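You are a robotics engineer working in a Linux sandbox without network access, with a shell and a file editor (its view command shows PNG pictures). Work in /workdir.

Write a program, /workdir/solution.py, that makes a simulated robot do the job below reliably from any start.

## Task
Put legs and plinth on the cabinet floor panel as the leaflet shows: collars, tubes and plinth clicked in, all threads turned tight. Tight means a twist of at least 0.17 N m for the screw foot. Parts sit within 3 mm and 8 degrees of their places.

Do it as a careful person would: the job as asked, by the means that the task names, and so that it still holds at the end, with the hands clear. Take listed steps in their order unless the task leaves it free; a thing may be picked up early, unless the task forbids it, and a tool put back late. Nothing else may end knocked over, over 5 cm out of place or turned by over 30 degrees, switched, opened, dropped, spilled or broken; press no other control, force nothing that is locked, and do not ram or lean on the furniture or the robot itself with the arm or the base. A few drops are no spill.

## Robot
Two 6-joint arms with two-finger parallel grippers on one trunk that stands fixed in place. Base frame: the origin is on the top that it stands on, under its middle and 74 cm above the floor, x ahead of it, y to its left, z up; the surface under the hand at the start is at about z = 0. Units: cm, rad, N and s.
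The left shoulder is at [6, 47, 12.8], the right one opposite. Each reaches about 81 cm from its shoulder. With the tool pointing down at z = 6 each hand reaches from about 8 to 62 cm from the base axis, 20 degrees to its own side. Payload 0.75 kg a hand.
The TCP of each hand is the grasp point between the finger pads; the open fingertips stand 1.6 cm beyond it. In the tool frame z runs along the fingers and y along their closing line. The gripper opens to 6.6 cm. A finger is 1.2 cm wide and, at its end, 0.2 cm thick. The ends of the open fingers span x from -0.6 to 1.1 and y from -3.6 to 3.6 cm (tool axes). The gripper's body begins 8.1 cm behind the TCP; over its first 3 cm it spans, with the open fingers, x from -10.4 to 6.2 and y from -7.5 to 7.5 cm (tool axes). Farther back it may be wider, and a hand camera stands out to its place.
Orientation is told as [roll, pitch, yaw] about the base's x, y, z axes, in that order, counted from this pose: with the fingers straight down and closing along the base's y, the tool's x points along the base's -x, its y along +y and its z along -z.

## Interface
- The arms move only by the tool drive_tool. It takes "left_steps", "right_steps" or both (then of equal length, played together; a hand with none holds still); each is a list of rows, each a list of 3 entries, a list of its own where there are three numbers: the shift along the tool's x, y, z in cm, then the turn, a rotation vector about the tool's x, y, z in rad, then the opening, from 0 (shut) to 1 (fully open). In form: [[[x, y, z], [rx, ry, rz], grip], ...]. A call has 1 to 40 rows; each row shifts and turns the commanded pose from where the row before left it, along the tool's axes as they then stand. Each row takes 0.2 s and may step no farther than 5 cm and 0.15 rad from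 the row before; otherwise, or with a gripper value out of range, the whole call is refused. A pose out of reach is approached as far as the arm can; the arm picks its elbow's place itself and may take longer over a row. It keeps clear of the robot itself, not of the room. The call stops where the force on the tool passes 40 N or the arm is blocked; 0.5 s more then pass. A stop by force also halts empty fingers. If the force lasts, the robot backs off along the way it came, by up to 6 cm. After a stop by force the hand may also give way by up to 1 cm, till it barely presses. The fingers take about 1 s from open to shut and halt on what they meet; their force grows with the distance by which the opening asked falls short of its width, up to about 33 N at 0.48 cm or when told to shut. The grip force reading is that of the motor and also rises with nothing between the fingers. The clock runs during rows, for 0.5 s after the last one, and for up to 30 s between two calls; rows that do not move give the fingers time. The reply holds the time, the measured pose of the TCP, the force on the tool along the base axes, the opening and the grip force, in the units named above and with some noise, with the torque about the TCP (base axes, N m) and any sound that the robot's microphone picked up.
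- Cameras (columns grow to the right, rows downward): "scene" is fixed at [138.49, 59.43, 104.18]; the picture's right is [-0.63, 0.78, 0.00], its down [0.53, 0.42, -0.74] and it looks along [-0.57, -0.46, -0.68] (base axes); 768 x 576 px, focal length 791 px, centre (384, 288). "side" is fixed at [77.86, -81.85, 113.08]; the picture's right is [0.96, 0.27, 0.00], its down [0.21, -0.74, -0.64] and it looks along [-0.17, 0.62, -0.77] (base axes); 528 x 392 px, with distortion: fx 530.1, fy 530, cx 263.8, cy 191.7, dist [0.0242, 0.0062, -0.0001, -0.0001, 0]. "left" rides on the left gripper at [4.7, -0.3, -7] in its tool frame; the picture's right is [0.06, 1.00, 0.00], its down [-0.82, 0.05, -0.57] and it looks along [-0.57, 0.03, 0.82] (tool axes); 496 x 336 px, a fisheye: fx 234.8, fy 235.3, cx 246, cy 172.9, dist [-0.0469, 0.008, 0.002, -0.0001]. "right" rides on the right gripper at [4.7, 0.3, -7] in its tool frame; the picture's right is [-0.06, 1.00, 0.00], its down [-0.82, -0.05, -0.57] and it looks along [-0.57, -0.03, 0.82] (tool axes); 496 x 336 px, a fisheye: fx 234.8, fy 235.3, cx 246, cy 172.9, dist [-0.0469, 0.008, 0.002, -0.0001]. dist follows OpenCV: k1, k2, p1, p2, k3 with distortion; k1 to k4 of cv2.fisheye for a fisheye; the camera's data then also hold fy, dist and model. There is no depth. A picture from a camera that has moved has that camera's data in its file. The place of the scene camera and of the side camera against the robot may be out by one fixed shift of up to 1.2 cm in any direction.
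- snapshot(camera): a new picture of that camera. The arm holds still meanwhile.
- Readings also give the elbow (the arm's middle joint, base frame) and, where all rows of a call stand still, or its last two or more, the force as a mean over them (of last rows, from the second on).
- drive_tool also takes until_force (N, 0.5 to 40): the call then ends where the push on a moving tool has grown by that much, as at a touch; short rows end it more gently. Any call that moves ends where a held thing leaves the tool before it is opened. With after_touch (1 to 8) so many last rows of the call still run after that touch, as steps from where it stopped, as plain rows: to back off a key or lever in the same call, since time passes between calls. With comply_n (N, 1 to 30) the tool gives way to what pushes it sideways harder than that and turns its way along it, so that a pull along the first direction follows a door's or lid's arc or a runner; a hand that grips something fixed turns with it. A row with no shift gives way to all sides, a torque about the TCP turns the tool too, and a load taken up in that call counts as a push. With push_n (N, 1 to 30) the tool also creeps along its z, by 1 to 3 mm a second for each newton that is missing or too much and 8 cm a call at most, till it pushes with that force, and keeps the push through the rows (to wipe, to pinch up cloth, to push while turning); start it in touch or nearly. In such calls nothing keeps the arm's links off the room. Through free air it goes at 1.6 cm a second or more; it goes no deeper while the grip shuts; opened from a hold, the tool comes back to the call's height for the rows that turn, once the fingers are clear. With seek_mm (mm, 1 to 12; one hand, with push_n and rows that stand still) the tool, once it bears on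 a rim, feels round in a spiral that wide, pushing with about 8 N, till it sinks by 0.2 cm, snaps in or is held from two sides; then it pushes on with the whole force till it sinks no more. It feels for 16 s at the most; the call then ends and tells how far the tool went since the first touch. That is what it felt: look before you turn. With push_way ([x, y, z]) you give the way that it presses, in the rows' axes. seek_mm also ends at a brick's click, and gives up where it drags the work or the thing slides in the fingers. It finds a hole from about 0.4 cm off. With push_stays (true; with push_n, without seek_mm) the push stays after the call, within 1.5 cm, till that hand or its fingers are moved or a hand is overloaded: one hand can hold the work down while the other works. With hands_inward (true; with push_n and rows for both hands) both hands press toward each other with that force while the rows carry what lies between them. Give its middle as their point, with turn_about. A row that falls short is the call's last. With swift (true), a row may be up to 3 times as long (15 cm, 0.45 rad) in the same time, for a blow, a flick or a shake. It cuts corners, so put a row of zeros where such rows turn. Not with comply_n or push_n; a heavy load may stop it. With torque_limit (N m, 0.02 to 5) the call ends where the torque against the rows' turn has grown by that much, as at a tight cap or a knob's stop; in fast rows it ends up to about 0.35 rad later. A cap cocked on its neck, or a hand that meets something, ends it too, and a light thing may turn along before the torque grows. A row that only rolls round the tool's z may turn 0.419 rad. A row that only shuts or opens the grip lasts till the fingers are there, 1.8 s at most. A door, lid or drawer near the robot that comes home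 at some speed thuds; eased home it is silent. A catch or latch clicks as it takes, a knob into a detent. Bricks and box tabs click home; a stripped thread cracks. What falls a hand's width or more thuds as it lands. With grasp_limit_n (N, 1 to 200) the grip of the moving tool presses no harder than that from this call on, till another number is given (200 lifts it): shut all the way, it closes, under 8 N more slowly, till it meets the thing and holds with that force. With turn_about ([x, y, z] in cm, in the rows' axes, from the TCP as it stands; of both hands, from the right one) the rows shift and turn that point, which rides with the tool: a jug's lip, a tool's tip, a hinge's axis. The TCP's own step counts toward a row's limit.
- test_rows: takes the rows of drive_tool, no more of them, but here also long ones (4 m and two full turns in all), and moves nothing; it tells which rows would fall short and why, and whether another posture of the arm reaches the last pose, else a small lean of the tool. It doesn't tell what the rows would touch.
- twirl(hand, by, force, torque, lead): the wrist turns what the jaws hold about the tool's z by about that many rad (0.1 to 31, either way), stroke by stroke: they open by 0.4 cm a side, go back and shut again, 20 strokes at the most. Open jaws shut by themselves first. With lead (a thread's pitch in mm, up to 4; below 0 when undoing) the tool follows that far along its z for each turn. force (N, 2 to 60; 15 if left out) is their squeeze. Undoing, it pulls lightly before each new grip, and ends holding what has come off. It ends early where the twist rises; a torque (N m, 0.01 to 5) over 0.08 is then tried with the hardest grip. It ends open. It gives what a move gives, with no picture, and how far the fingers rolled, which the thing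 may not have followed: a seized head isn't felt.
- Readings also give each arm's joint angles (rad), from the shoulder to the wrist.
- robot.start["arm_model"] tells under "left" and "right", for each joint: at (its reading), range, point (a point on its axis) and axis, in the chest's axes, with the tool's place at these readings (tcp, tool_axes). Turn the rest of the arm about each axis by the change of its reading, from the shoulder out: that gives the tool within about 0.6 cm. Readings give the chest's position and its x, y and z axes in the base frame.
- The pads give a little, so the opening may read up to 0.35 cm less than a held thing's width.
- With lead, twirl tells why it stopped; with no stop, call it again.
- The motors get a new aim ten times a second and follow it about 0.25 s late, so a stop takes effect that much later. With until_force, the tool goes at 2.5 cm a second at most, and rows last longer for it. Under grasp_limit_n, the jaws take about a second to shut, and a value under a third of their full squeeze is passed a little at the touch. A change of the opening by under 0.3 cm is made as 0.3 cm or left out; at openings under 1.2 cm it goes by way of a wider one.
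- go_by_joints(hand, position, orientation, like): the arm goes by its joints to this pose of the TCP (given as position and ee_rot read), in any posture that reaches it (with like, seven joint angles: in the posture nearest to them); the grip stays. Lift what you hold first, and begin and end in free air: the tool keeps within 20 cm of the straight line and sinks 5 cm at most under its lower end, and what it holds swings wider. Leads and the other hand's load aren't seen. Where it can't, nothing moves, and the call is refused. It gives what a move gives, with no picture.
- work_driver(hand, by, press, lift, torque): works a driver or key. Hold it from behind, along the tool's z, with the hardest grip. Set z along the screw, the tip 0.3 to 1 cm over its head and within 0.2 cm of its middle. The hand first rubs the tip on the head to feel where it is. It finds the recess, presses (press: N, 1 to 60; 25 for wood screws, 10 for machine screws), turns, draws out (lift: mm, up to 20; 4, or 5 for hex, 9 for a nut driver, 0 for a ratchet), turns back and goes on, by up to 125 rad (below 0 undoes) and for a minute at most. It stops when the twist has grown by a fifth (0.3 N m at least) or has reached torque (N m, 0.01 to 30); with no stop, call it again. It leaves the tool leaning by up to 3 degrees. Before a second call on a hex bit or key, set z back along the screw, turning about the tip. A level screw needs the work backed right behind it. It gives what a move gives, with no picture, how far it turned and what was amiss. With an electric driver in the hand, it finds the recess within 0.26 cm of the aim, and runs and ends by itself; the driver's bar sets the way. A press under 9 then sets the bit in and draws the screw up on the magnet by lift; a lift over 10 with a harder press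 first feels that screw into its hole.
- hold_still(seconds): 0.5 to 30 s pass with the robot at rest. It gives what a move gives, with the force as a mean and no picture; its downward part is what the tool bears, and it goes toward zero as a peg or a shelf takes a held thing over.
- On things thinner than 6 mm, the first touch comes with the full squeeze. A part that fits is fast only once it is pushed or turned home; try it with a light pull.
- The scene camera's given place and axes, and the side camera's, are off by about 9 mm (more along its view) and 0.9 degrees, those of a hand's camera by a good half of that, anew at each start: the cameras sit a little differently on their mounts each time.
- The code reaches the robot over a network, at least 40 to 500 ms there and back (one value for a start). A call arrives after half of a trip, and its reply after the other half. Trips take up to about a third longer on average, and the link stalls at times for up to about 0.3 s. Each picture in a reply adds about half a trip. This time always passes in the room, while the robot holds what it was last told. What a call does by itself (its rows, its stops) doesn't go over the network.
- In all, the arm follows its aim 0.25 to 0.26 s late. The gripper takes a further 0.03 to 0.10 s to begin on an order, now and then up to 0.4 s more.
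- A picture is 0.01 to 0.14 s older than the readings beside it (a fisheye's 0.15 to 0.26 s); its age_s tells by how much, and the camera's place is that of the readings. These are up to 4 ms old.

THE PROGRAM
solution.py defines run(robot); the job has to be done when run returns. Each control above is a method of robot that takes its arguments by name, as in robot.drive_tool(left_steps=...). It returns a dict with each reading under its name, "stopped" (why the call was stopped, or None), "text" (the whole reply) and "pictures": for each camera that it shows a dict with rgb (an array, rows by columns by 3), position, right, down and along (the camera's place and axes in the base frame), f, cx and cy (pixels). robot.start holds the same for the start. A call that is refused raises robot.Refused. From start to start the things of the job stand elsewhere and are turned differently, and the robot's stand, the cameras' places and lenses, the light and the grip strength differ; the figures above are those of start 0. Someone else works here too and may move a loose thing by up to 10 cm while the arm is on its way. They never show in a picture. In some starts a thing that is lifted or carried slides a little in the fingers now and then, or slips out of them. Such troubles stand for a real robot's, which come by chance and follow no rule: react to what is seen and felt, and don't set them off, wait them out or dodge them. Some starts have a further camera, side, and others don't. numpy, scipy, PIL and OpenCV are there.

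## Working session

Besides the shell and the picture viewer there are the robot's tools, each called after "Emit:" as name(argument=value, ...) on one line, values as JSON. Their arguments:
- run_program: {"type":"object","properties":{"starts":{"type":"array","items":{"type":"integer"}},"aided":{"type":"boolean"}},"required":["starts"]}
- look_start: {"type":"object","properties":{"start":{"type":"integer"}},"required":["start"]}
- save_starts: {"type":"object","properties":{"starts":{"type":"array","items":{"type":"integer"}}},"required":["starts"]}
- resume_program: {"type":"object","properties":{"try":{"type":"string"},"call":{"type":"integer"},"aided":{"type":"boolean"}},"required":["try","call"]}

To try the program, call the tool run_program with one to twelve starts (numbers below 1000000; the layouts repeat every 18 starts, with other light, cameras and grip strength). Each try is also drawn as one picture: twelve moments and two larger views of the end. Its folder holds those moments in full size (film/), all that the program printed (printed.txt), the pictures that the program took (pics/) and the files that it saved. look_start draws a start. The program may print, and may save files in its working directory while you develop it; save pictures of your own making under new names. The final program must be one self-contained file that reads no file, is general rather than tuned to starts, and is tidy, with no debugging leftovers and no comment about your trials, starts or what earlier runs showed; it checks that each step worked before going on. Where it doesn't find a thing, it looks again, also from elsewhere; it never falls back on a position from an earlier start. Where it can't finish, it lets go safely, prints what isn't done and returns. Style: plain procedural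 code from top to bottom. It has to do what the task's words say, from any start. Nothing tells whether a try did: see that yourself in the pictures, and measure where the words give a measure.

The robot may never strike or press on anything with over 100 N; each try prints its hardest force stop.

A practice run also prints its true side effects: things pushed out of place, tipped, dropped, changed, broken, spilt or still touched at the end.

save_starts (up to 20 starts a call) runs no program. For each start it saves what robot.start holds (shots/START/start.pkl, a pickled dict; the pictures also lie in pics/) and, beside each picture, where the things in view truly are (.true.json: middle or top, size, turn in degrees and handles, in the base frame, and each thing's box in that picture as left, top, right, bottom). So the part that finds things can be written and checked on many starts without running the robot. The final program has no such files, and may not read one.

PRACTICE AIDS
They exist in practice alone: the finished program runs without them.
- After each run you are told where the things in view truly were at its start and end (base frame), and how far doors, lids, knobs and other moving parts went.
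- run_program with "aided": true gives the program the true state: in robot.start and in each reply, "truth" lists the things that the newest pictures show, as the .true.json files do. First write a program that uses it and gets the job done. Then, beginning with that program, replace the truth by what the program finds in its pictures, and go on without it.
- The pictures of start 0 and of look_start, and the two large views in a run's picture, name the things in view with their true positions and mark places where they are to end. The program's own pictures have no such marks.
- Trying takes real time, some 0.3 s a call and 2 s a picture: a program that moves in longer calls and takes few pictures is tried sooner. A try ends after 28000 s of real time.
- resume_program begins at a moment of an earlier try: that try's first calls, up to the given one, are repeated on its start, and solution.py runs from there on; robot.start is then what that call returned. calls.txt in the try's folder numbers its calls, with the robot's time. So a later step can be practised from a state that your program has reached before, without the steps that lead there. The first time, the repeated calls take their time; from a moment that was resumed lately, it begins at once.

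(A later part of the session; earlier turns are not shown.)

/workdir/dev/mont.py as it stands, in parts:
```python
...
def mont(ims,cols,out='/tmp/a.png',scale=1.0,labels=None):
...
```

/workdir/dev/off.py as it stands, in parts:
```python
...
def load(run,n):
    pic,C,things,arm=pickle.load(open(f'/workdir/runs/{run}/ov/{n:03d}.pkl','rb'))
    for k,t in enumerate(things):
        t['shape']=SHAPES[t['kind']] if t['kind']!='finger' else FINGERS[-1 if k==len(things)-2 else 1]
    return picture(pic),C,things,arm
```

```bash
cd /workdir; cat dev/p3_shapes.py dev/p4_fit.py
```

```text
# ---------------------------------------------------------------- shapes of the kit's parts and of the fingers

ROOM, FINGER, BLACK, WHITE, STRIPE, MAT, WOOD, BLUE, CREAM, TABLE, SHADE = range(11)
COLOURS = np.array([[140, 132, 120], [35, 35, 35], [32, 32, 33], [232, 232, 232], [155, 165, 185], [100, 107, 120],
                    [135, 95, 45], [105, 113, 132], [200, 195, 175], [195, 192, 183], [125, 120, 103]], float)


def ring(r, z0, z1, colour, bore=0.0):
    return {"r": r, "z": (z0, z1), "bore": bore, "colour": colour}


def hull(points, colour, traced=True):
    """A convex solid: its faces' planes and its sharp edges."""
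    h = ConvexHull(np.array(points, float))
    edges = [h.points[np.delete(h.simplices[i], k)] for i in range(len(h.simplices))
             for k, j in enumerate(h.neighbors[i]) if i < j and h.equations[i, :3] @ h.equations[j, :3] < 0.999]
    return {"planes": np.unique(h.equations.round(5), axis=0), "edges": edges if traced else [], "colour": colour,
            "low": h.min_bound, "high": h.max_bound, "z": (h.min_bound[2], h.max_bound[2])}


def box(x, y, z, colour, traced=True):
    return hull([(a, b, c) for a in x for b in y for c in z], colour, traced)


# The panel's frame: origin in the middle of its upper face, -x toward the edge marked for the plinth.
HOLES = np.array([[-3.5, -13.5, 0], [6.0, -13.5, 0], [-3.5, 13.5, 0], [6.0, 13.5, 0]])
HOLE_RADIUS = 1.72
PANEL_TOP = 2.7
MAT_TOP = 0.9
IN_STAND = np.array([-15.1, 0, 0.9])

# A part's origin is the middle of its underside; the plinth's lies between the tips of its two hooks.
SHAPES = {
    "panel": [dict(box((-10.5, 10.5), (-19, 19), (-1.8, 0), WOOD), top=WHITE, patch=((-9.8, -18.7), (-8.4, 18.7), STRIPE), holes=HOLES)],
    "board": [box((-19.7, 11.3), (-40, 40), (-2.7, -2.0), WOOD), box((-19.48, 11.08), (-39.78, 39.78), (-2.6, -1.8), MAT),
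              box((-28, 13), (-55, 55), (-3, -2.7), TABLE, False)]
             + [box((-18.2, -4.0), (y - 2, y + 2), (-1.8, -0.4), WOOD) for y in (26.2, 35.2)]
             + [box(x, (y - 1.5, y + 1.5), (-1.8, 0.4), WOOD) for y in (-8, 8) for x in ((-19.3, -17.93), (-16.67, -15.3))],
    "collar": [ring(1.66, 0, 1.0, BLACK), ring(2.79, 1.0, 1.38, BLACK), ring(2.13, 1.38, 3.36, BLACK)],
    "tube": [ring(1.665, 0, 8.14, BLACK)],
    "foot": [ring(1.17, 0, 2.9, BLACK), ring(2.55, 2.9, 4.0, BLACK)],
    "clip": [dict(ring(2.24, 0, 1.6, SHADE, 1.75), top=CREAM), dict(box((-2.6, -2.1), (-0.55, 0.55), (0, 1.6), SHADE), top=CREAM),
             dict(box((-4.2, -2.6), (-0.8, 0.8), (0, 1.6), SHADE), top=CREAM, patch=((-3.85, -0.45), (-2.95, 0.45), SHADE))],
    "plinth": [dict(box((-2.8, -1.6), (-19, 19), (-2.7, 6.5), BLUE), top=STRIPE)]
              + [box(x, (y - w, y + w), z, ROOM, False) for y in (-13.5, 13.5)
                 for x, w, z in (((-1.6, -1.5), 1.2, (0.9, 3.5)), ((-1.5, 0.4), 0.5, (1.4, 1.9)), ((-0.35, 0.35), 0.35, (0, 1.4)))],
}


# The leaflet stands beyond the board's plinth side; the hands keep out of these steps of room.
LEAFLET_ROOM = [box((-55, x), (-26, 26), (-3, z), ROOM) for x, z in ((-24.5, 6), (-30, 15), (-36, 24))]


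def thing(kind, T):
    return {"kind": kind, "T": T, "shape": SHAPES[kind]}


def colour_at(solid, P):
    """The colours at points on a solid whose upper face differs from its sides and may bear a patch and holes."""
    colour = np.full(len(P), solid["top"])
    if "patch" in solid:
        low, high, patch = solid["patch"]
        colour[((P[:, :2] > low) & (P[:, :2] < high)).all(1)] = patch
    for hole in solid.get("holes", []):
        colour[np.linalg.norm(P - hole, axis=1) < HOLE_RADIUS] = solid["colour"]
    colour[P[:, 2] < solid["z"][1] - 1e-3] = solid["colour"]
    return colour


def cast(things, origin, directions):
    """For rays from one point: the distance, colour and number of the first thing that each meets."""
    n = len(directions)
    depth, colour, owner = np.full(n, 1e4), np.full(n, ROOM), np.full(n, -1)
    with np.errstate(divide="ignore", invalid="ignore"):
        for k, t in enumerate(things):
            o = (origin - t["T"][:3, 3]) @ t["T"][:3, :3]
            d = directions @ t["T"][:3, :3] + 1e-12
            for s in t["shape"]:
                if "planes" in s:
                    slope = d @ s["planes"][:, :3].T
                    at = -(s["planes"][:, :3] @ o + s["planes"][:, 3]) / slope
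                    near = np.where(slope < 0, at, -1e9).max(1)
                    far = np.where(slope > 0, at, 1e9).min(1)
                else:
                    a, b = d[:, 0] ** 2 + d[:, 1] ** 2, d[:, :2] @ o[:2]
                    root = np.sqrt(b * b - a * (o[:2] @ o[:2] - s["r"] ** 2))
                    z0, z1 = (s["z"][0] - o[2]) / d[:, 2], (s["z"][1] - o[2]) / d[:, 2]
                    near = np.maximum((-b - root) / a, np.minimum(z0, z1))
                    far = np.minimum((-b + root) / a, np.maximum(z0, z1))
                    if s["bore"]:
                        root = np.sqrt(b * b - a * (o[:2] @ o[:2] - s["bore"] ** 2))
                        near = np.where((near > (-b - root) / a) & (near < (-b + root) / a), (-b + root) / a, near)
                hit = (near < far) & (near > 0) & (near < depth)
                depth[hit], colour[hit], owner[hit] = near[hit], s["colour"], k
                if "top" in s:
                    colour[hit] = colour_at(s, o + d[hit] * near[hit, None])
    return depth, colour, owner


def render(pic, C, things, uv):
    """What the camera at C should show at some pixels: distances, colours and the things' numbers."""
    return [a.reshape(uv.shape[:-1]) for a in cast(things, C[:3, 3], rays(pic, uv.reshape(-1, 2)) @ C[:3, :3].T)]


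def line_points(a, b, step):
    a, b = np.array(a, float), np.array(b, float)
    n = max(2, int(np.linalg.norm(b - a) / step))
    return np.hstack([a + (b - a) * ((np.arange(n) + 0.5) / n)[:, None], np.tile(unit(b - a), (n, 1))])


def circle_points(centre, r, step):
    a = np.linspace(0, 2 * np.pi, max(16, int(2 * np.pi * r / step)), endpoint=False)
    return np.c_[centre + r * np.c_[np.cos(a), np.sin(a), 0 * a], -np.sin(a), np.cos(a), 0 * a]


def outline(t, eye):
    """Points and directions, in the thing's own frame, along the lines where it may show an edge."""
    o = put(inv(t["T"]), eye)
    step = {"panel": 0.7, "board": 0.7, "plinth": 0.3, "clip": 0.18}.get(t["kind"], 0.25)
    out = [np.zeros((0, 6))]
    for s in t["shape"]:
        if "planes" in s:
            out += [line_points(a, b, step) for a, b in s["edges"]]
        else:
            out += [circle_points([0, 0, z], r, step) for z in s["z"] for r in (s["r"], s["bore"]) if r]
            if np.hypot(o[0], o[1]) > s["r"]:
                for side in (-1, 1):
                    a = np.arctan2(o[1], o[0]) + side * np.arccos(s["r"] / np.hypot(o[0], o[1]))
                    x, y = s["r"] * np.cos(a), s["r"] * np.sin(a)
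                    out.append(line_points([x, y, s["z"][0]], [x, y, s["z"][1]], step))
        out += [circle_points(hole, HOLE_RADIUS, 0.25) for hole in s.get("holes", [])]
        if "patch" in s:
            (x0, y0), (x1, y1), _ = s["patch"]
            corners = [(x, y, s["z"][1]) for x, y in ((x0, y0), (x1, y0), (x1, y1), (x0, y1))]
            out += [line_points(corners[i - 1], corners[i], step) for i in range(4)]
    return np.vstack(out)


def finger_shape(side):
    tip = [(x, side * y, 1.63) for x in (-0.17, 0.82) for y in (0, 0.18)]
    root = [(x, side * y, -3) for x in (-1.79, 1.75) for y in (0.44, 2.16)]
    blade = hull(tip + root, FINGER, False)
    blade["edges"] = [np.array(e) for e in ((tip[0], tip[2]), (tip[0], root[0]), (tip[3], root[3]))]
    heel = [(x, side * y, z) for y in (0.4, 3.6) for x, z in ((-2, -3), (1.8, -3), (2.7, -4.4), (2.7, -6), (1.8, -8), (-3.2, -8))]
    return [blade, hull(heel, FINGER, False)]


FINGERS = {side: finger_shape(side) for side in (-1, 1)}


def fingers(tool, width):
    return [{"kind": "finger", "T": tool @ pose([0, side * width / 2, 0]), "shape": FINGERS[side]} for side in (-1, 1)]


def surface_points(points, step):
    """Points about `step` apart on the faces of the convex hull of some points."""
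    h = ConvexHull(np.array(points, float))
    out = []
    for a, b, c in h.points[h.simplices]:
        n = int(max(np.linalg.norm(b - a), np.linalg.norm(c - a), np.linalg.norm(c - b)) / step) + 1
        out += [a + (b - a) * i / n + (c - a) * j / n for i in range(n + 1) for j in range(n + 1 - i)]
    out = np.array(out)
    return out[np.unique(np.round(out / step), axis=0, return_index=True)[1]]


def box_points(x, y, z, step):
    return surface_points([(a, b, c) for a in x for b in y for c in z], step)


BLADE_POINTS = surface_points([(x, y, 1.63) for x in (-0.2, 0.85) for y in (0, 0.25)]
                              + [(x, y, -3) for x in (-1.8, 1.8) for y in (0.4, 2.2)], 0.7)
HEEL_POINTS = box_points((-2.6, 2.6), (0.3, 2.5), (-8.1, -3.4), 1.1)
BODY_POINTS = np.vstack([box_points((-3.5, 2.7), (-7.5, 7.5), (-13, -8.1), 1.6), box_points((2.7, 6.2), (-1.8, 1.8), (-10, -5.8), 1.2),
                         box_points((-10.4, -3.5), (-2.5, 2.5), (-14, -8.1), 2.0), box_points((-3.5, 3.5), (-3.5, 3.5), (-23, -13), 2.5)])


def hand_points(width, blades=True):
    finger = (np.vstack([BLADE_POINTS, HEEL_POINTS]) if blades else HEEL_POINTS) + [0, width / 2, 0]
    return np.vstack([finger, finger * [1, -1, 1], BODY_POINTS])


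def distance(things, P):
    """How far each point is from the nearest of the things; less than zero inside."""
    least = np.full(P.shape[:-1], 1e3)
    for t in things:
        p = (P - t["T"][:3, 3]) @ t["T"][:3, :3]
        for s in t["shape"]:
            if "planes" in s:
                d = np.maximum(s["low"] - p, p - s["high"])
            else:
                r = np.hypot(p[..., 0], p[..., 1])
                d = np.stack([np.maximum(r - s["r"], s["bore"] - r) if s["bore"] else r - s["r"],
                              np.maximum(s["z"][0] - p[..., 2], p[..., 2] - s["z"][1])], -1)
            least = np.minimum(least, np.sqrt((np.maximum(d, 0) ** 2).sum(-1)) + np.minimum(d.max(-1), 0))
    return least

# ---------------------------------------------------------------- fitting the shapes to a picture

def picture(pic):
    """The picture with its float copy, its gain in each channel and the colours that things should have in it."""
    return dict(pic, image=pic["rgb"].astype(np.float32), gain=np.ones(3), colours=COLOURS)


def judge_light(pic, C, things, before=1.0):
    """Set a picture's gain and colours by how bright it shows the mat, the panel and the plinth."""
    uv = pixel_grid(pic, 10)
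    colour = render(pic, C, things, uv)[1]
    known = np.isin(colour, (MAT, WHITE, BLUE)) & in_picture(pic, uv)
    gains = np.geomspace(0.5, 2.6, 120)
    wanted = np.minimum(COLOURS[colour[known]] * gains[:, None, None], 255)
    misfit = np.minimum(np.log(wanted / (sample(pic["image"], uv)[known] + 1)) ** 2, 0.2) * (1 + (colour[known, None] == MAT))
    pic["gain"] = gains[(misfit.sum(1) + 3 * np.log(gains[:, None] / before) ** 2).argmin(0)]
    pic["colours"] = np.minimum(COLOURS * pic["gain"], 255)


def visible_edges(pic, C, things, used):
    """The edges that the things numbered in `used` should show from the camera pose C."""
    eye, to_camera = C[:3, 3], inv(C)
    rows = [outline(things[k], eye) for k in used]
    owner = np.concatenate([np.full(len(r), k) for k, r in zip(used, rows)])
    local = np.vstack([r[:, :3] for r in rows])
    P = np.vstack([put(things[k]["T"], r[:, :3]) for k, r in zip(used, rows)])
    D = np.vstack([r[:, 3:] @ things[k]["T"][:3, :3].T for k, r in zip(used, rows)])
    Pc = put(to_camera, P)
    uv = project(pic, Pc)
    along = project(pic, put(to_camera, P + 0.01 * D)) - uv
    keep = in_picture(pic, uv, 5) & (Pc[:, 2] > 0)
    owner, local, P, uv, along = owner[keep], local[keep], P[keep], uv[keep], along[keep]
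    normal = unit(along)[:, ::-1] * [1, -1]
    steps = np.array([-2.5, -0.3, 0.3, 2.5])
    depth, colour, hit = render(pic, C, things, uv[:, None] + normal[:, None] * steps[:, None])
    keep = (colour[:, 0] == colour[:, 1]) & (colour[:, 2] == colour[:, 3]) & (colour[:, 1] != colour[:, 2])
    keep &= (depth[:, 1:3].min(1) > np.linalg.norm(P - eye, axis=1) * 0.97 - 0.1) & (hit[:, 1:3] == owner[:, None]).any(1)
    keep &= (colour != FINGER).all(1)
    keep &= (colour != ROOM).all(1) | np.isin(colour, (BLACK, WHITE)).any(1)
    keep &= np.linalg.norm(pic["colours"][colour[:, 2]] - pic["colours"][colour[:, 1]], axis=1) > 55 * min(1, pic["gain"].mean())
    return {"owner": owner[keep], "local": local[keep], "uv": uv[keep], "normal": normal[keep],
            "sides": colour[keep, 1:3], "weight": np.minimum(1, np.linalg.norm(along[keep], axis=1) * 100 * 0.25 / 2.5)}


def edge_strength(pic, edges, reach):
    """How well the picture matches each edge at every half pixel along its normal."""
    steps = np.arange(-reach - 2, reach + 2.01, 0.5)
    at = edges["uv"][:, None] + edges["normal"][:, None] * steps[:, None]
    along = edges["normal"][:, None, ::-1] * [1, -1]
    line = (sample(pic["image"], at) + sample(pic["image"], at + along) + sample(pic["image"], at - along)) / 3
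    a, b = pic["colours"][edges["sides"][:, 0]], pic["colours"][edges["sides"][:, 1]]
    level = np.einsum("nsc,nc->ns", line, (b - a) / ((b - a) ** 2).sum(1)[:, None])
    strength = level[:, 6:-2] - level[:, 2:-6]
    bright = np.log(line.mean(2) + 15)
    off = np.maximum(np.abs(bright[:, :-8] - np.log(a.mean(1) + 15)[:, None]), np.abs(bright[:, 8:] - np.log(b.mean(1) + 15)[:, None]))
    likeness = np.exp(-(np.maximum(off - 0.35, 0) / 0.35) ** 2) * in_picture(pic, at[:, 4:-4], 2)
    return steps[4:-4], strength, likeness


def find_edges(pic, edges, reach):
    """How far along its normal each edge shows, and whether it shows at all."""
    steps, strength, likeness = edge_strength(pic, edges, reach)
    peak = np.zeros_like(strength, bool)
    peak[:, 1:-1] = (strength[:, 1:-1] >= strength[:, :-2]) & (strength[:, 1:-1] > strength[:, 2:])
    score = np.minimum(strength, 0.6) * likeness * peak
    k = np.clip((score * (1 - 0.4 * (steps / reach) ** 2)).argmax(1), 1, len(steps) - 2)
    i = np.arange(len(k))
    a, b, c = strength[i, k - 1], strength[i, k], strength[i, k + 1]
    return steps[k] + 0.5 * np.clip(0.5 * (c - a) / (2 * b - a - c + 1e-9), -1, 1), score[i, k] > 0.15


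def edge_slopes(pic, C, things, edges):
    """Where each edge lies, and the pixels that it moves along its normal per shift of its thing."""
    poses = np.array([t["T"] for t in things])[edges["owner"]]
    P = np.einsum("nij,nj->ni", poses[:, :3, :3], edges["local"]) + poses[:, :3, 3]
    to_camera = inv(C)
    return P, np.stack([((project(pic, put(to_camera, P + 0.01 * e)) - edges["uv"]) * edges["normal"]).sum(1) * 100 for e in np.eye(3)], 1)


def fit(pic, C, things, spread, free=None, used=None, reaches=(12, 8, 5, 3, 2, 2)):
    """Fit the camera's pose, and the poses of the free things, to the edges in a picture.

    spread is the covariance of the camera's guess, and free maps a thing's number to the covariance of its guess.
    The free things are updated in place. Returns the camera's pose, the covariance of all that was fitted
    and, for each thing, how many edges it should show against known things and how many of them were found."""
    free = free or {}
    used = [k for k, t in enumerate(things) if t["kind"] != "finger"] if used is None else used
    riders = {k: [k] + [i for i, t in enumerate(things) if "hole" in t and things[k]["kind"] == "panel"] for k in free}
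    n = 6 + 6 * len(free)
    prior = np.zeros((n, n))
    for j, S in enumerate([spread] + list(free.values())):
        prior[6 * j:6 * j + 6, 6 * j:6 * j + 6] = np.linalg.inv(S)
    guesses = [C] + [things[k]["T"] for k in free]
    H, seen = prior, np.zeros((len(things), 2))
    for reach in reaches:
        edges = visible_edges(pic, C, things, used)
        if len(edges["uv"]) < 5:
            break
        offset, found = find_edges(pic, edges, reach)
        P, g = edge_slopes(pic, C, things, edges)
        J = np.hstack([-g, -np.cross(P - C[:3, 3], g)] + [np.hstack([g, np.cross(P - things[k]["T"][:3, 3], g)])
                                                         * np.isin(edges["owner"], riders[k])[:, None] for k in free])
        drift = np.concatenate([gap(a, b) for a, b in zip([C] + [things[k]["T"] for k in free], guesses)])
        step = np.zeros(n)
        for width in np.geomspace(reach, max(0.5, reach / 6), 6):
            w = found * edges["weight"] / (1 + ((offset - J @ step) / width) ** 2) ** 2 / max(1.0, width) ** 2
            H = prior + (J.T * w) @ J
            step = np.linalg.solve(H, (J.T * w) @ offset - prior @ drift)
        C = nudged(C, step[:6])
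        for j, k in enumerate(free):
            origin = things[k]["T"][:3, 3]
            move = nudged(pose(origin), step[6 + 6 * j:12 + 6 * j]) @ pose(-origin)
            for i in riders[k]:
                things[i]["T"] = move @ things[i]["T"]
        good = found & (np.abs(offset - J @ step) < 1.0)
        sure = edges["weight"] * (edges["sides"] != ROOM).all(1)
        seen = np.stack([np.bincount(edges["owner"], w, len(things)) for w in (sure, sure * good)], 1)
    return C, np.linalg.inv(H), seen


def share(seen):
    return seen[..., 1].sum() / max(seen[..., 0].sum(), 1)


def covariance(shift, turn):
    return np.diag(np.r_[np.ones(3) * shift, np.ones(3) * turn] ** 2)


def level(shift, turn=1e-3):
    """The covariance of a thing that stands on a level face."""
    return covariance([shift, shift, 1e-3], [1e-4, 1e-4, turn])


def align_roughly(pic, C, things, spread):
    """The camera pose within its spread at which the picture's light and dark best match the things."""
    h, w = pic["rgb"].shape[:2]
    uv = pixel_grid(pic, 9)
    solid = [t for t in things if t["kind"] != "finger" and not t.get("held")]
    carried = [t for t in things if t["kind"] == "finger" or t.get("held")]
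    depth, colour, _ = render(pic, C, solid, uv)
    clear = (render(pic, C, carried, uv)[2] < 0) & in_picture(pic, uv, 0)
    mask = cv2.resize(cv2.erode(clear.astype(np.float32), np.ones((2, 2))), (w, h))
    keep = (colour != ROOM) & (depth < 80)
    P, wanted = rays(pic, uv[keep]) @ C[:3, :3].T * depth[keep, None], np.log(COLOURS[colour[keep]] + 20)
    wanted = np.c_[wanted.mean(1), 1.5 * (wanted[:, 0] - wanted[:, 2])]
    image = np.log(pic["image"] + 20)
    image = np.dstack([image.mean(2), 1.5 * (image[..., 0] - image[..., 2]), mask])
    image = cv2.GaussianBlur(image, (0, 0), 1.5)
    random = np.random.default_rng(0)
    prior = np.linalg.inv(spread)
    mean, S = np.zeros(6), spread
    for _ in range(7):
        tries = np.vstack([mean, random.multivariate_normal(mean, S, 250)])
        at = project(pic, (P - tries[:, None, :3]) @ (rot(tries[:, 3:]) @ C[:3, :3]))
        got = sample(image, at)
        weight = got[..., 2:] * in_picture(pic, at, 0)[..., None]
        total = weight.sum(1, keepdims=True) + 1e-6
        a = got[..., :2] - (got[..., :2] * weight).sum(1, keepdims=True) / total
        b = wanted - (wanted * weight).sum(1, keepdims=True) / total
        score = (a * b * weight).sum((1, 2)) / np.sqrt((a * a * weight).sum((1, 2)) * (b * b * weight).sum((1, 2)) + 1e-6)
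        score -= 0.003 * np.einsum("ni,ij,nj->n", tries, prior, tries)
        best = tries[np.argsort(-score)[:20]]
        S = 0.7 * np.cov(best.T) + 0.3 * S
        mean = best.mean(0)
    return nudged(C, mean)


def fit_mount(pic, mount, width):
    """Where the hand's camera really sits, told by the outline of the fingers, and the share of it that was found."""
    blades = [{"kind": "blade", "T": f["T"], "shape": [dict(f["shape"][0], colour=BLACK)]} for f in fingers(np.eye(4), width)]
    edges = visible_edges(pic, mount, blades, [0, 1])
    P = np.array([put(blades[k]["T"], p) for k, p in zip(edges["owner"], edges["local"])])
    outward = np.where(edges["sides"][:, :1] == BLACK, 3, -3) * edges["normal"]
    grey = np.log(cv2.GaussianBlur(pic["image"].mean(2), (0, 0), 1.5) + 20)
    span = np.arange(-1.8, 1.81, 0.15)
    tries = np.stack(np.meshgrid(span, span, span), -1).reshape(-1, 3)
    uv = project(pic, (P - mount[:3, 3] - tries[:, None]) @ mount[:3, :3])
    score = np.clip(sample(grey, uv + outward) - sample(grey, uv - outward), -1, 0.8).mean(1)
    best = score.argmax()
    pic = dict(pic, colours=COLOURS.copy())
    pic["colours"][[BLACK, ROOM]] = np.median(sample(pic["image"], np.stack([uv[best] - outward, uv[best] + outward])), 1)
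    mount = fit(pic, shifted(mount, tries[best]), blades, covariance(0.5, 0.005), reaches=(8, 5, 3, 2, 2))[0]
    edges = visible_edges(pic, mount, blades, [0, 1])
    if len(edges["uv"]) < 5:
        return mount, 0.0
    offset, found = find_edges(pic, edges, 2)
    return mount, np.mean(found & (np.abs(offset) < 1))
```

```bash
cd /workdir; sed -n 335,385p runs/031_start2023/log.txt | cut -c1-260; ls runs/031_start2023 runs/031_start2023/ov | head -30; cat dev/off.py; cat dev/devtools.py
```

```text
    trim [-0.04  0.13 -0.09] [ 0.  -0.1  0.1]
  took tube 3.27 [65. 34.] [ 2.35 -0.    4.47]
  look #89 t=608.9 seen [303. 287.] change [-0.03 -0.01  0.03] [-0.  0. -0.] gain 1.15
  refit #90 t=608.9 seen [28. 13.] change [ 0.17  0.14 -0.03] [ 1.1 -1.4  0. ] gain 1.15
CHECKPOINT tube0_0 t 610.8
    trim [ 0.06 -0.02  0.  ] [ 0.6 -0.5 -0.3]
  landed tube [-0.07 -0.07 -0.36 -0.01  0.01  0.  ]
  pushed [-0.07 -0.06 -1.18 -0.02  0.02  0.  ]
  lowered [-0.04  0.    0.18 -0.    0.    0.01]
  press [-0.01  0.01  0.13] [-7.9  -5.83  6.38]
  press [ 0.01 -0.    0.11] [-15.05 -11.32   7.67]
  drive t 620.5 [55.62 -7.6   8.18] F [13.8, 10.1, 27.2] w 3.27  ['heard: snap']
  pressed 1 [-0.06 -0.06  0.  ] [12.66, 9.4, 25.37]
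The tube 1 has clicked in.
CHECKPOINT before_clip0 t 627.4
CARRY t=626.3 left clip [64.7  32.23  0.9 ] -> [55.85  5.04  2.7 ] {'cost': 6.66, 'tilt': 0.6, 'from': 5.76, 'to': 5.76}
  look #91 t=641.2 seen [454. 405.] change [ 0.    0.01 -0.02] [ 0.1 -0.   0. ] gain 1.23
  shows clip [163. 157.]
  look #92 t=643.3 seen [392. 270.] change [ 0.03 -0.02 -0.01] [-0. -0.  0.] gain 1.34
  shows clip [178.  91.]
    trim [-0.18 -0.04 -0.07] [-0.   0.   0.1]
  look #93 t=645.3 seen [237.  98.] change [ 0.01  0.01 -0.01] [0. 0. 0.] gain 1.25
  shows clip [147.99  40.  ]
Setback: a clip is not where it was seen.
   TRUTH 
  look #95 t=652.6 seen [857. 731.] change [-0.22  0.54 -0.71] [-0.4 -0.3  0.2] gain 1.29
  look #96 t=657.0 seen [287. 270.] change [-0.02 -0.01  0.02] [0.  0.1 0. ] gain 1.40
  look #97 t=660.6 seen [287. 196.] change [0.   0.06 0.03] [ 0.1 -0.1 -0. ] gain 1.38
  look #98 t=667.1 seen [406. 376.] change [ 0.   -0.04  0.01] [-0.  0.  0.] gain 1.11
  look #99 t=671.0 seen [194. 161.] change [-0.04 -0.02  0.03] [ 0.  -0.1  0. ] gain 1.26
  look #100 t=673.6 seen [857. 724.] change [-0.22  0.51 -0.73] [-0.4 -0.3  0.2] gain 1.30
  found clip [64.67 32.28  0.9 ] 0 0.9
  found clip [64.68 41.28  0.9 ] 0 0.83
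  found foot [52.78 41.25  0.9 ] 0 0.81
  found foot [44.08 41.26  0.9 ] 0 0.81
  found foot [44.07 32.26  0.9 ] 0 0.7
  found foot [52.62 32.25  0.9 ] 0 0.64
CHECKPOINT before_clip0x t 679.9
CARRY t=673.6 left clip [64.67 32.28  0.9 ] -> [55.76  4.97  2.7 ] {'cost': 7.06, 'tilt': 0.6, 'from': 5.76, 'to': 5.76}
  look #101 t=689.9 seen [451. 398.] change [-0.03 -0.02 -0.01] [-0. -0. -0.] gain 1.33
  shows clip [160. 153.]
  look #102 t=691.9 seen [388. 272.] change [0.05 0.01 0.01] [-0. -0. -0.] gain 1.28
  shows clip [178.  91.]
    trim [-0.12  0.05 -0.03] [ 0.2 -0.2  0.4]
  look #103 t=694.0 seen [239.  97.] change [-0.01 -0.   -0.03] [ 0. -0.  0.] gain 1.30
  shows clip [147.94  38.96]
Setback: a clip is not where it was seen.
   TRUTH 
  look #105 t=701.2 seen [857. 729.] change [-0.23  0.53 -0.71] [-0.4 -0.3  0.2] gain 1.29
  look #106 t=705.5 seen [340. 321.] change [-0.04 -0.01  0.02] [-0.   0.1  0. ] gain 1.31
  look #107 t=709.2 seen [313. 223.] change [0.   0.02 0.01] [ 0. -0. -0.] gain 1.23
runs/031_start2023:
calls.txt
cp_before_clip0.pkl
cp_before_clip0x.pkl
cp_before_clip0xx.pkl
cp_before_clip0xxx.pkl
cp_before_clip0xxxx.pkl
cp_before_collar0.pkl
cp_before_collar1.pkl
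cp_before_collar2.pkl
cp_before_collar3.pkl
cp_before_tube0.pkl
cp_before_tube1.pkl
cp_before_tube2.pkl
cp_before_tube3.pkl
cp_collar0_0.pkl
cp_collar1_0.pkl
cp_collar2_0.pkl
cp_collar3_0.pkl
cp_tube0_0.pkl
cp_tube1_0.pkl
cp_tube2_0.pkl
cp_tube3_0.pkl
film
film.png
log.txt
ov
pics
printed.txt
solution.py
import sys,glob
exec(''.join(open(f).read() for f in sorted(glob.glob('/workdir/dev/p[0-9]*.py'))+['/workdir/dev/devtools.py']))
print=builtins.print
sys.path.insert(0,'/workdir/dev')
from mont import mont
def trace(*a): pass
def load(run,n):
    pic,C,things,arm=pickle.load(open(f'/workdir/runs/{run}/ov/{n:03d}.pkl','rb'))
    for k,t in enumerate(things):
        t['shape']=SHAPES[t['kind']] if t['kind']!='finger' else FINGERS[-1 if k==len(things)-2 else 1]
    return picture(pic),C,things,arm

# ---- development only
import pickle, os, time
np.set_printoptions(precision=2, suppress=True, linewidth=200)
import builtins
def print(*a):
    with open("log.txt", "a") as f: builtins.print(*a, file=f)
LOG = {"checkpoints": True, "n": 0, "t": 0, "verbose": 1, "calls": 0}
def overlay(pic,C,things,used=None,s=2):
    im=cv2.resize((255*(pic['rgb'][...,::-1]/255.)**.75).astype('u1'),None,fx=s,fy=s,interpolation=cv2.INTER_CUBIC).copy()
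    used=[k for k,t in enumerate(things) if t['kind']!='finger'] if used is None else used
    e=visible_edges(pic,C,things,used)
    if len(e['uv'])==0: return im
    off,f=find_edges(pic,e,2)
    for uv,o,ff in zip(e['uv'],off,f):
        cv2.rectangle(im,tuple(np.floor((uv+.5)*s-.5).astype(int)),tuple(np.floor((uv+.5)*s+.5).astype(int)),(0,255,0) if ff and abs(o)<1 else (0,0,255),-1)
    return im
def sixs(g): return f"{g[:3]} {np.round(np.degrees(g[3:]),1)}"
def trace(what, arm, *a):
    if what in ("look", "refit"):
        pic, C, things, seen, g = a
        LOG["n"] += 1
        os.makedirs("ov", exist_ok=True)
        cv2.imwrite(f"ov/{LOG['n']:03d}_{what}.jpg", overlay(pic, C, things))
        pickle.dump(({k: v for k, v in pic.items() if k != "image"}, C, [{k: v for k, v in t.items() if k != "shape"} for t in things],
                     {k: v for k, v in arm.items() if k != "held"} if arm else None), open(f"ov/{LOG['n']:03d}.pkl", "wb"))
        print(f"  {what} #{LOG['n']} t={LOG['t']} seen {seen.sum(0).round()} change {sixs(g)} gain {pic['gain'].mean():.2f}")
    elif what == "drive":
        r = a[0]; LOG["t"] = r["t"]
        extra = [l for l in r["text"].split("\n") if not l.startswith(("left_", "right_", "chest", "t:", "left joints", "right joints", "stop"))]
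        if extra or r["stopped"] or LOG["verbose"] > 1:
            print("  drive t", r["t"], tool_pose(arm)[:3, 3], "F", r[arm["hand"] + "_ft_force"], "w", arm["width"], (r["stopped"] or "")[:90], extra)
    elif what == "checkpoint":
        if LOG.get("checkpoints") and a[1].endswith("_0"):
            a[0]["carry"] = a[2]; checkpoint(a[0], a[1])
    elif what == "carry":
        c = a[0]; print(f"CARRY t={LOG['t']}", arm["hand"], c["part"]["kind"], c["part"]["T"][:3, 3], "->", c["goal"][:3, 3], {k: round(float(c[k]), 2) for k in ("cost", "tilt", "from", "to")})
    elif what == "trim":
        if LOG["verbose"]: print("    trim", sixs(a[0]))
    elif what == "exception":
        if not isinstance(a[0], Setback):
            import traceback; print("".join(traceback.format_exception(type(a[0]), a[0], a[0].__traceback__)))
    elif what == "step":
        checkpoint(a[0], "before_" + a[1])
    else:
        print(" ", what, *a)
def true_world():
    K=pose([59.2,5.5,2.7])
    w=[thing('panel',K),thing('board',K)]
    for p in [(66.7,-20.5),(58.9,-29.5),(51.1,-20.5),(43.3,-29.5)]: w.append(thing('collar',pose([*p,.9])))
    for p in [(66.7,-29.5),(58.9,-20.5),(51.1,-29.5),(43.3,-20.5)]: w.append(thing('tube',pose([*p,.9])))
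    for p in [(52.5,31.7),(43.8,31.7),(52.5,40.7),(43.8,40.7)]: w.append(thing('foot',pose([*p,.9])))
    for p in [(64.5,31.7),(64.5,40.7)]: w.append(thing('clip',pose([*p,.9])))
    w.append(thing('plinth',pose([44.1,5.5,3.6])))
    return w
def truth(job, kind=None, cam="scene"):
    r = job["robot"].snapshot(camera=cam)
    for t in r.get("truth", []):
        if kind is None or kind in t["name"]: print("   TRUTH", t["name"], t["centre"], "yaw", t["yaw"], "tilt", t["tilt"])
def checkpoint(job, name):
    r = job["robot"].hold_still(seconds=0.5); note(job, r)
    while os.path.exists(f"cp_{name}.pkl"): name += "x"
    pickle.dump({k: v for k, v in job.items() if k != "robot"}, open(f"cp_{name}.pkl", "wb"))
    print("CHECKPOINT", name, "t", r["t"])
def restore(robot, path):
    job = pickle.load(open(path, "rb")); job["robot"] = robot
    for t in job["things"]: t["shape"] = SHAPES[t["kind"]]; t["T"] = frame(t["T"][:3, 3], t["T"][:3, :3].T)
    note(job, robot.start)
    return job

def dev_job(robot):
    job = {"robot": robot, "snaps": 0, "arms": {h: new_arm(robot.start, h) for h in HANDS}, "things": true_world()}
    K = job["things"][0]["T"]
    job["kept_clear"] = [{"kind": "leaflet", "T": K, "shape": [box((-55, x), (-26, 26), (-3, z), ROOM) for x, z in ((-24.5, 6), (-30, 15), (-36, 24))]}]
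    for arm in job["arms"].values():
        arm["mount"], share = fit_mount(picture(robot.start["pictures"][arm["hand"]]), arm["mount"], arm["width"])
    return job
def warm_up(job):
    job["panel"], job["board"] = job["things"][:2]
    for hand, s in (("left", 1), ("right", -1)):
        arm = job["arms"][hand]
        for p, t in (([52, 14 * s, 18], .5), ([44, 5.5 + 28 * s, 22], 0.1)):
            travel(job, arm, pose(p, approach(bearing(arm, p), t)), 2); look(job, arm)
        park(job, arm)
    for t in job["things"]:
        if t["kind"] != "board": t["spread"] = level(0.15, 1e-3 if t["kind"] in ROUND else 0.01)
NAMES = {"collar": ("leg collar", 1.68), "tube": ("leg tube", 4.07), "foot": ("screw foot", 2.0), "clip": ("plinth clip", .8)}
def survey_by_truth(job):
    seen = job["robot"].snapshot(camera="scene")["truth"]
    for kind, (name, h) in NAMES.items():
        true = [t for t in seen if t["name"] == name]
        mine = [t for t in job["things"] if t["kind"] == kind]
        def mid(m): return put(m["T"], [-1.0 * (kind == "clip"), 0, h])
        while true and mine:
            t, m = min(((t, m) for t in true for m in mine), key=lambda p: np.linalg.norm(mid(p[1]) - p[0]["centre"]))
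            true = [x for x in true if x is not t]; mine = [x for x in mine if x is not m]
            d = np.array(t["centre"]) - mid(m)
            if np.linalg.norm(d) > .6 or t["tilt"] > 8:
                print("   MOVED", kind, mid(m), t["centre"], "yaw", t["yaw"], "tilt", t["tilt"])
                if t["tilt"] > 8: return False
                if "hole" not in m:
                    m["T"] = pose(np.array(t["centre"]) - [-1.0 * (kind == "clip"), 0, h]); m["spread"] = level(.3, 1e-3 if kind in ROUND else .1)
    return True
def dev_recover(job):
    for arm in job["arms"].values():
        if arm["parked"]: continue
        print("   recover: width", arm["width"], "at", tool_pose(arm)[:3, 3])
        if arm["held"] is not None:
            arm["held"]["held"] = False; arm["held"] = None
        set_grip(job, arm, max(arm["width"] + 1.5, 5)); rise(job, arm, 6); park(job, arm)
    return survey_by_truth(job)
def snapshot(job, camera):
    r = job["robot"].snapshot(camera=camera); LOG["truth"] = r.get("truth", [])
    return picture(r["pictures"][camera])
def true_near(job, name, p):
    c = [t for t in LOG.get("truth", []) if name in t["name"]]
    return min(c, key=lambda t: np.linalg.norm(np.array(t["centre"]) - p)) if c else None
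def resumed(robot, path):
    job = restore(robot, path)
    for arm in job["arms"].values(): arm.setdefault("as_taken", arm["in_hand"]); arm.setdefault("carry", None); arm.setdefault("rounding", np.eye(4))
    return job
```

```bash
cd /workdir; cat dev/mont.py; python3 - <<'E'
import cv2,numpy as np
d='runs/031_start2023/ov/'
ims=[cv2.imread(d+f'{n:03d}_look.jpg') for n in (91,92,93)]
exec(open('dev/off.py').read())
pic,C,things,arm=load('031_start2023',93)
ims.append(cv2.resize(pic['rgb'][...,::-1],None,fx=2,fy=2))
cv2.imwrite('/tmp/a.png',np.vstack([np.hstack(ims[:2]),np.hstack(ims[2:])]))
E
```

```text
import sys, cv2, numpy as np
def mont(ims,cols,out='/tmp/a.png',scale=1.0,labels=None):
    ims=[cv2.imread(i) if isinstance(i,str) else i for i in ims]
    ims=[cv2.resize(i,None,fx=scale,fy=scale,interpolation=cv2.INTER_CUBIC if scale>1 else cv2.INTER_AREA) for i in ims]
    h=max(i.shape[0] for i in ims); w=max(i.shape[1] for i in ims)
    rows=-(-len(ims)//cols); M=np.zeros((rows*h,cols*w,3),'u1')
    for k,i in enumerate(ims):
        M[k//cols*h:k//cols*h+i.shape[0],k%cols*w:k%cols*w+i.shape[1]]=i
        if labels: cv2.putText(M,str(labels[k]),(k%cols*w+3,k//cols*h+14),0,.5,(0,255,255),1)
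    cv2.imwrite(out,M)
if __name__=='__main__':
    f=sys.argv[3:]
    mont(f,int(sys.argv[1]),scale=float(sys.argv[2]),labels=[x.split('/')[-1][:-4] for x in f])
```

View /tmp/a.png

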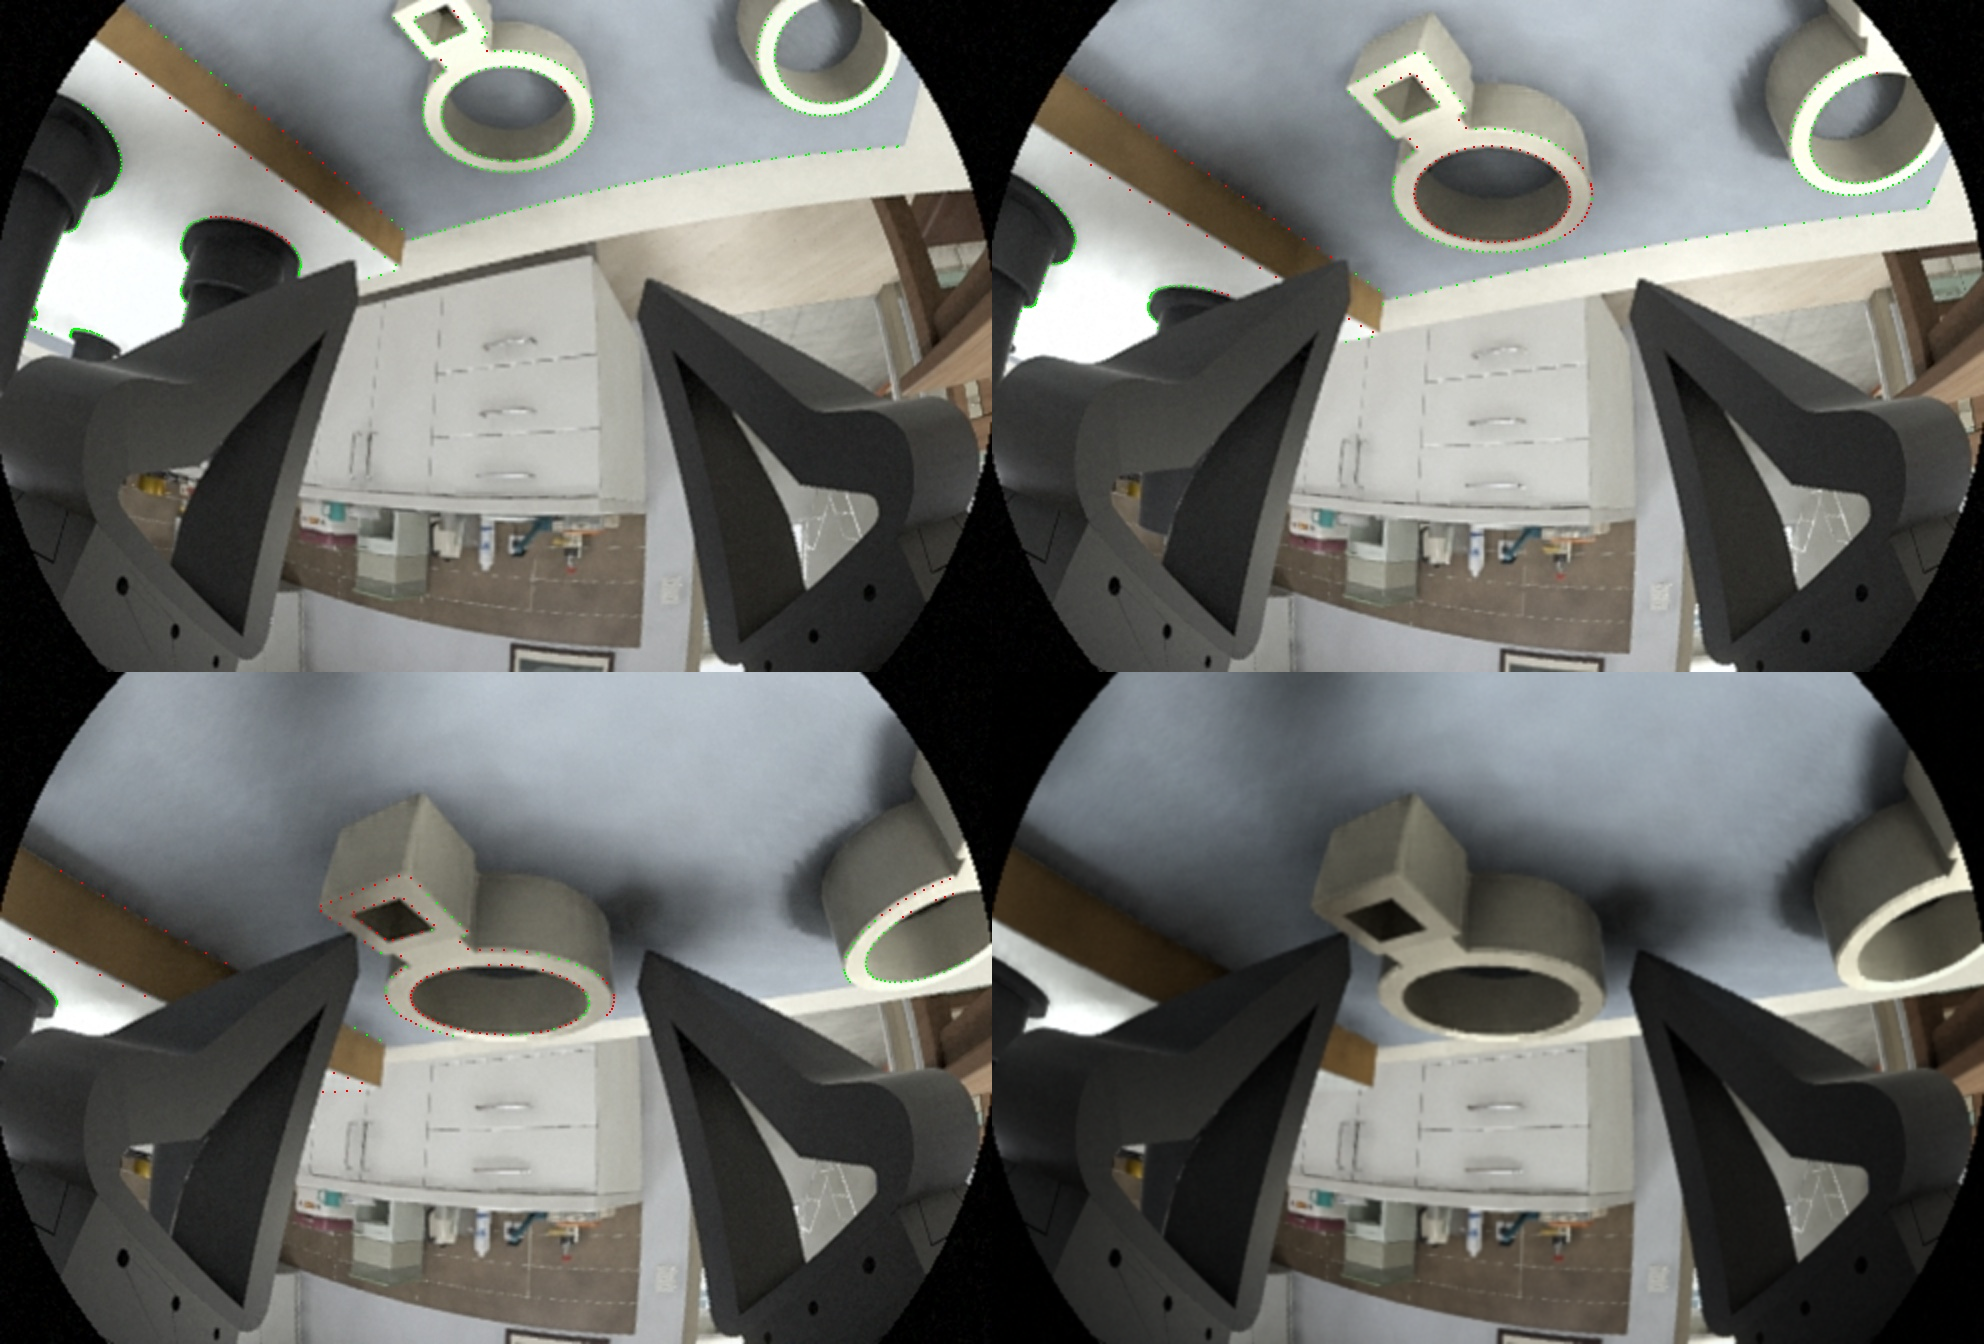

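```bash
cd /workdir; for r in runs/031_*; do grep -B3 "Setback" $r/log.txt | grep -v "^--" | awk -v r=$r '{print r": "$0}' | cut -c6-190; done | grep -v 2023 | grep -v "trim\|press\|drive"
```

```text
031_start2016:   look #253 t=2098.6 seen [179.  94.] change [-0.02  0.    0.  ] [-0.1  0.   0. ] gain 0.96
031_start2016:   shows plinth [56.23  6.  ]
031_start2016: Setback: a plinth is not where it was seen.
031_start2018:   refit #194 t=1369.5 seen [31. 29.] change [ 0.   -0.   -0.03] [ 0. -0. -0.] gain 1.08
031_start2018:   measured -0.031 [30.7  28.98]
031_start2018:   again 0.0 0.0
031_start2018: Setback: a foot does not get tight.
031_start2022:   look #50 t=391.9 seen [270. 133.] change [ 0.    0.02 -0.03] [0.  0.1 0. ] gain 1.24
031_start2022:   shows collar [84.99  0.  ]
031_start2022:   fill collar [84.99  0.  ] 1043 23
031_start2022: Setback: a collar is not where it was seen.
031_start2025:   took tube 3.24 [59. 36.] [0.61 0.   4.95]
031_start2025:   look #35 t=293.4 seen [95.  8.] change [-0. -0.  0.] [ 0.  0. -0.] gain 1.26
031_start2025: Setback: the right hand's picture does not match the kit.
031_start2025:   look #36 t=307.6 seen [169. 101.] change [-0.01  0.1   0.01] [-0.  -0.  -0.3] gain 1.21
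031_start2025:   shows collar [47.  0.]
031_start2025:   fill collar [47.  0.] 650 0
031_start2025: Setback: a collar is not where it was seen.
031_start2028:   shows clip [127. 106.]
031_start2028:   look #84 t=636.0 seen [348. 131.] change [ 0.03 -0.01  0.03] [-0.  0.  0.] gain 1.34
031_start2028:   shows clip [177.   2.]
031_start2028: Setback: a clip is not where it was seen.
031_start2033:   look #271 t=2155.3 seen [219. 116.] change [-0.02  0.01 -0.05] [-0.   0.1  0. ] gain 1.01
031_start2033:   shows plinth [69.46  5.  ]
031_start2033: Setback: a plinth is not where it was seen.
031_start2033:   look #281 t=2196.3 seen [214. 113.] change [-0. -0. -0.] [0. 0. 0.] gain 1.05
031_start2033:   shows plinth [68.02  1.  ]
031_start2033: Setback: a plinth is not where it was seen.
```

```bash
cd /workdir; python3 - <<'E'
import cv2,numpy as np,glob
exec(open('dev/off.py').read())
L=[('2016',253),('2033',271),('2033',281),('2022',50),('2025',35),('2025',36),('2028',83),('2028',84)]
mont([f'runs/031_start{s}/ov/{n:03d}_look.jpg' for s,n in L],3,scale=0.66,labels=[f'{s} {n}' for s,n in L])
E
```

```text
(no output)
```

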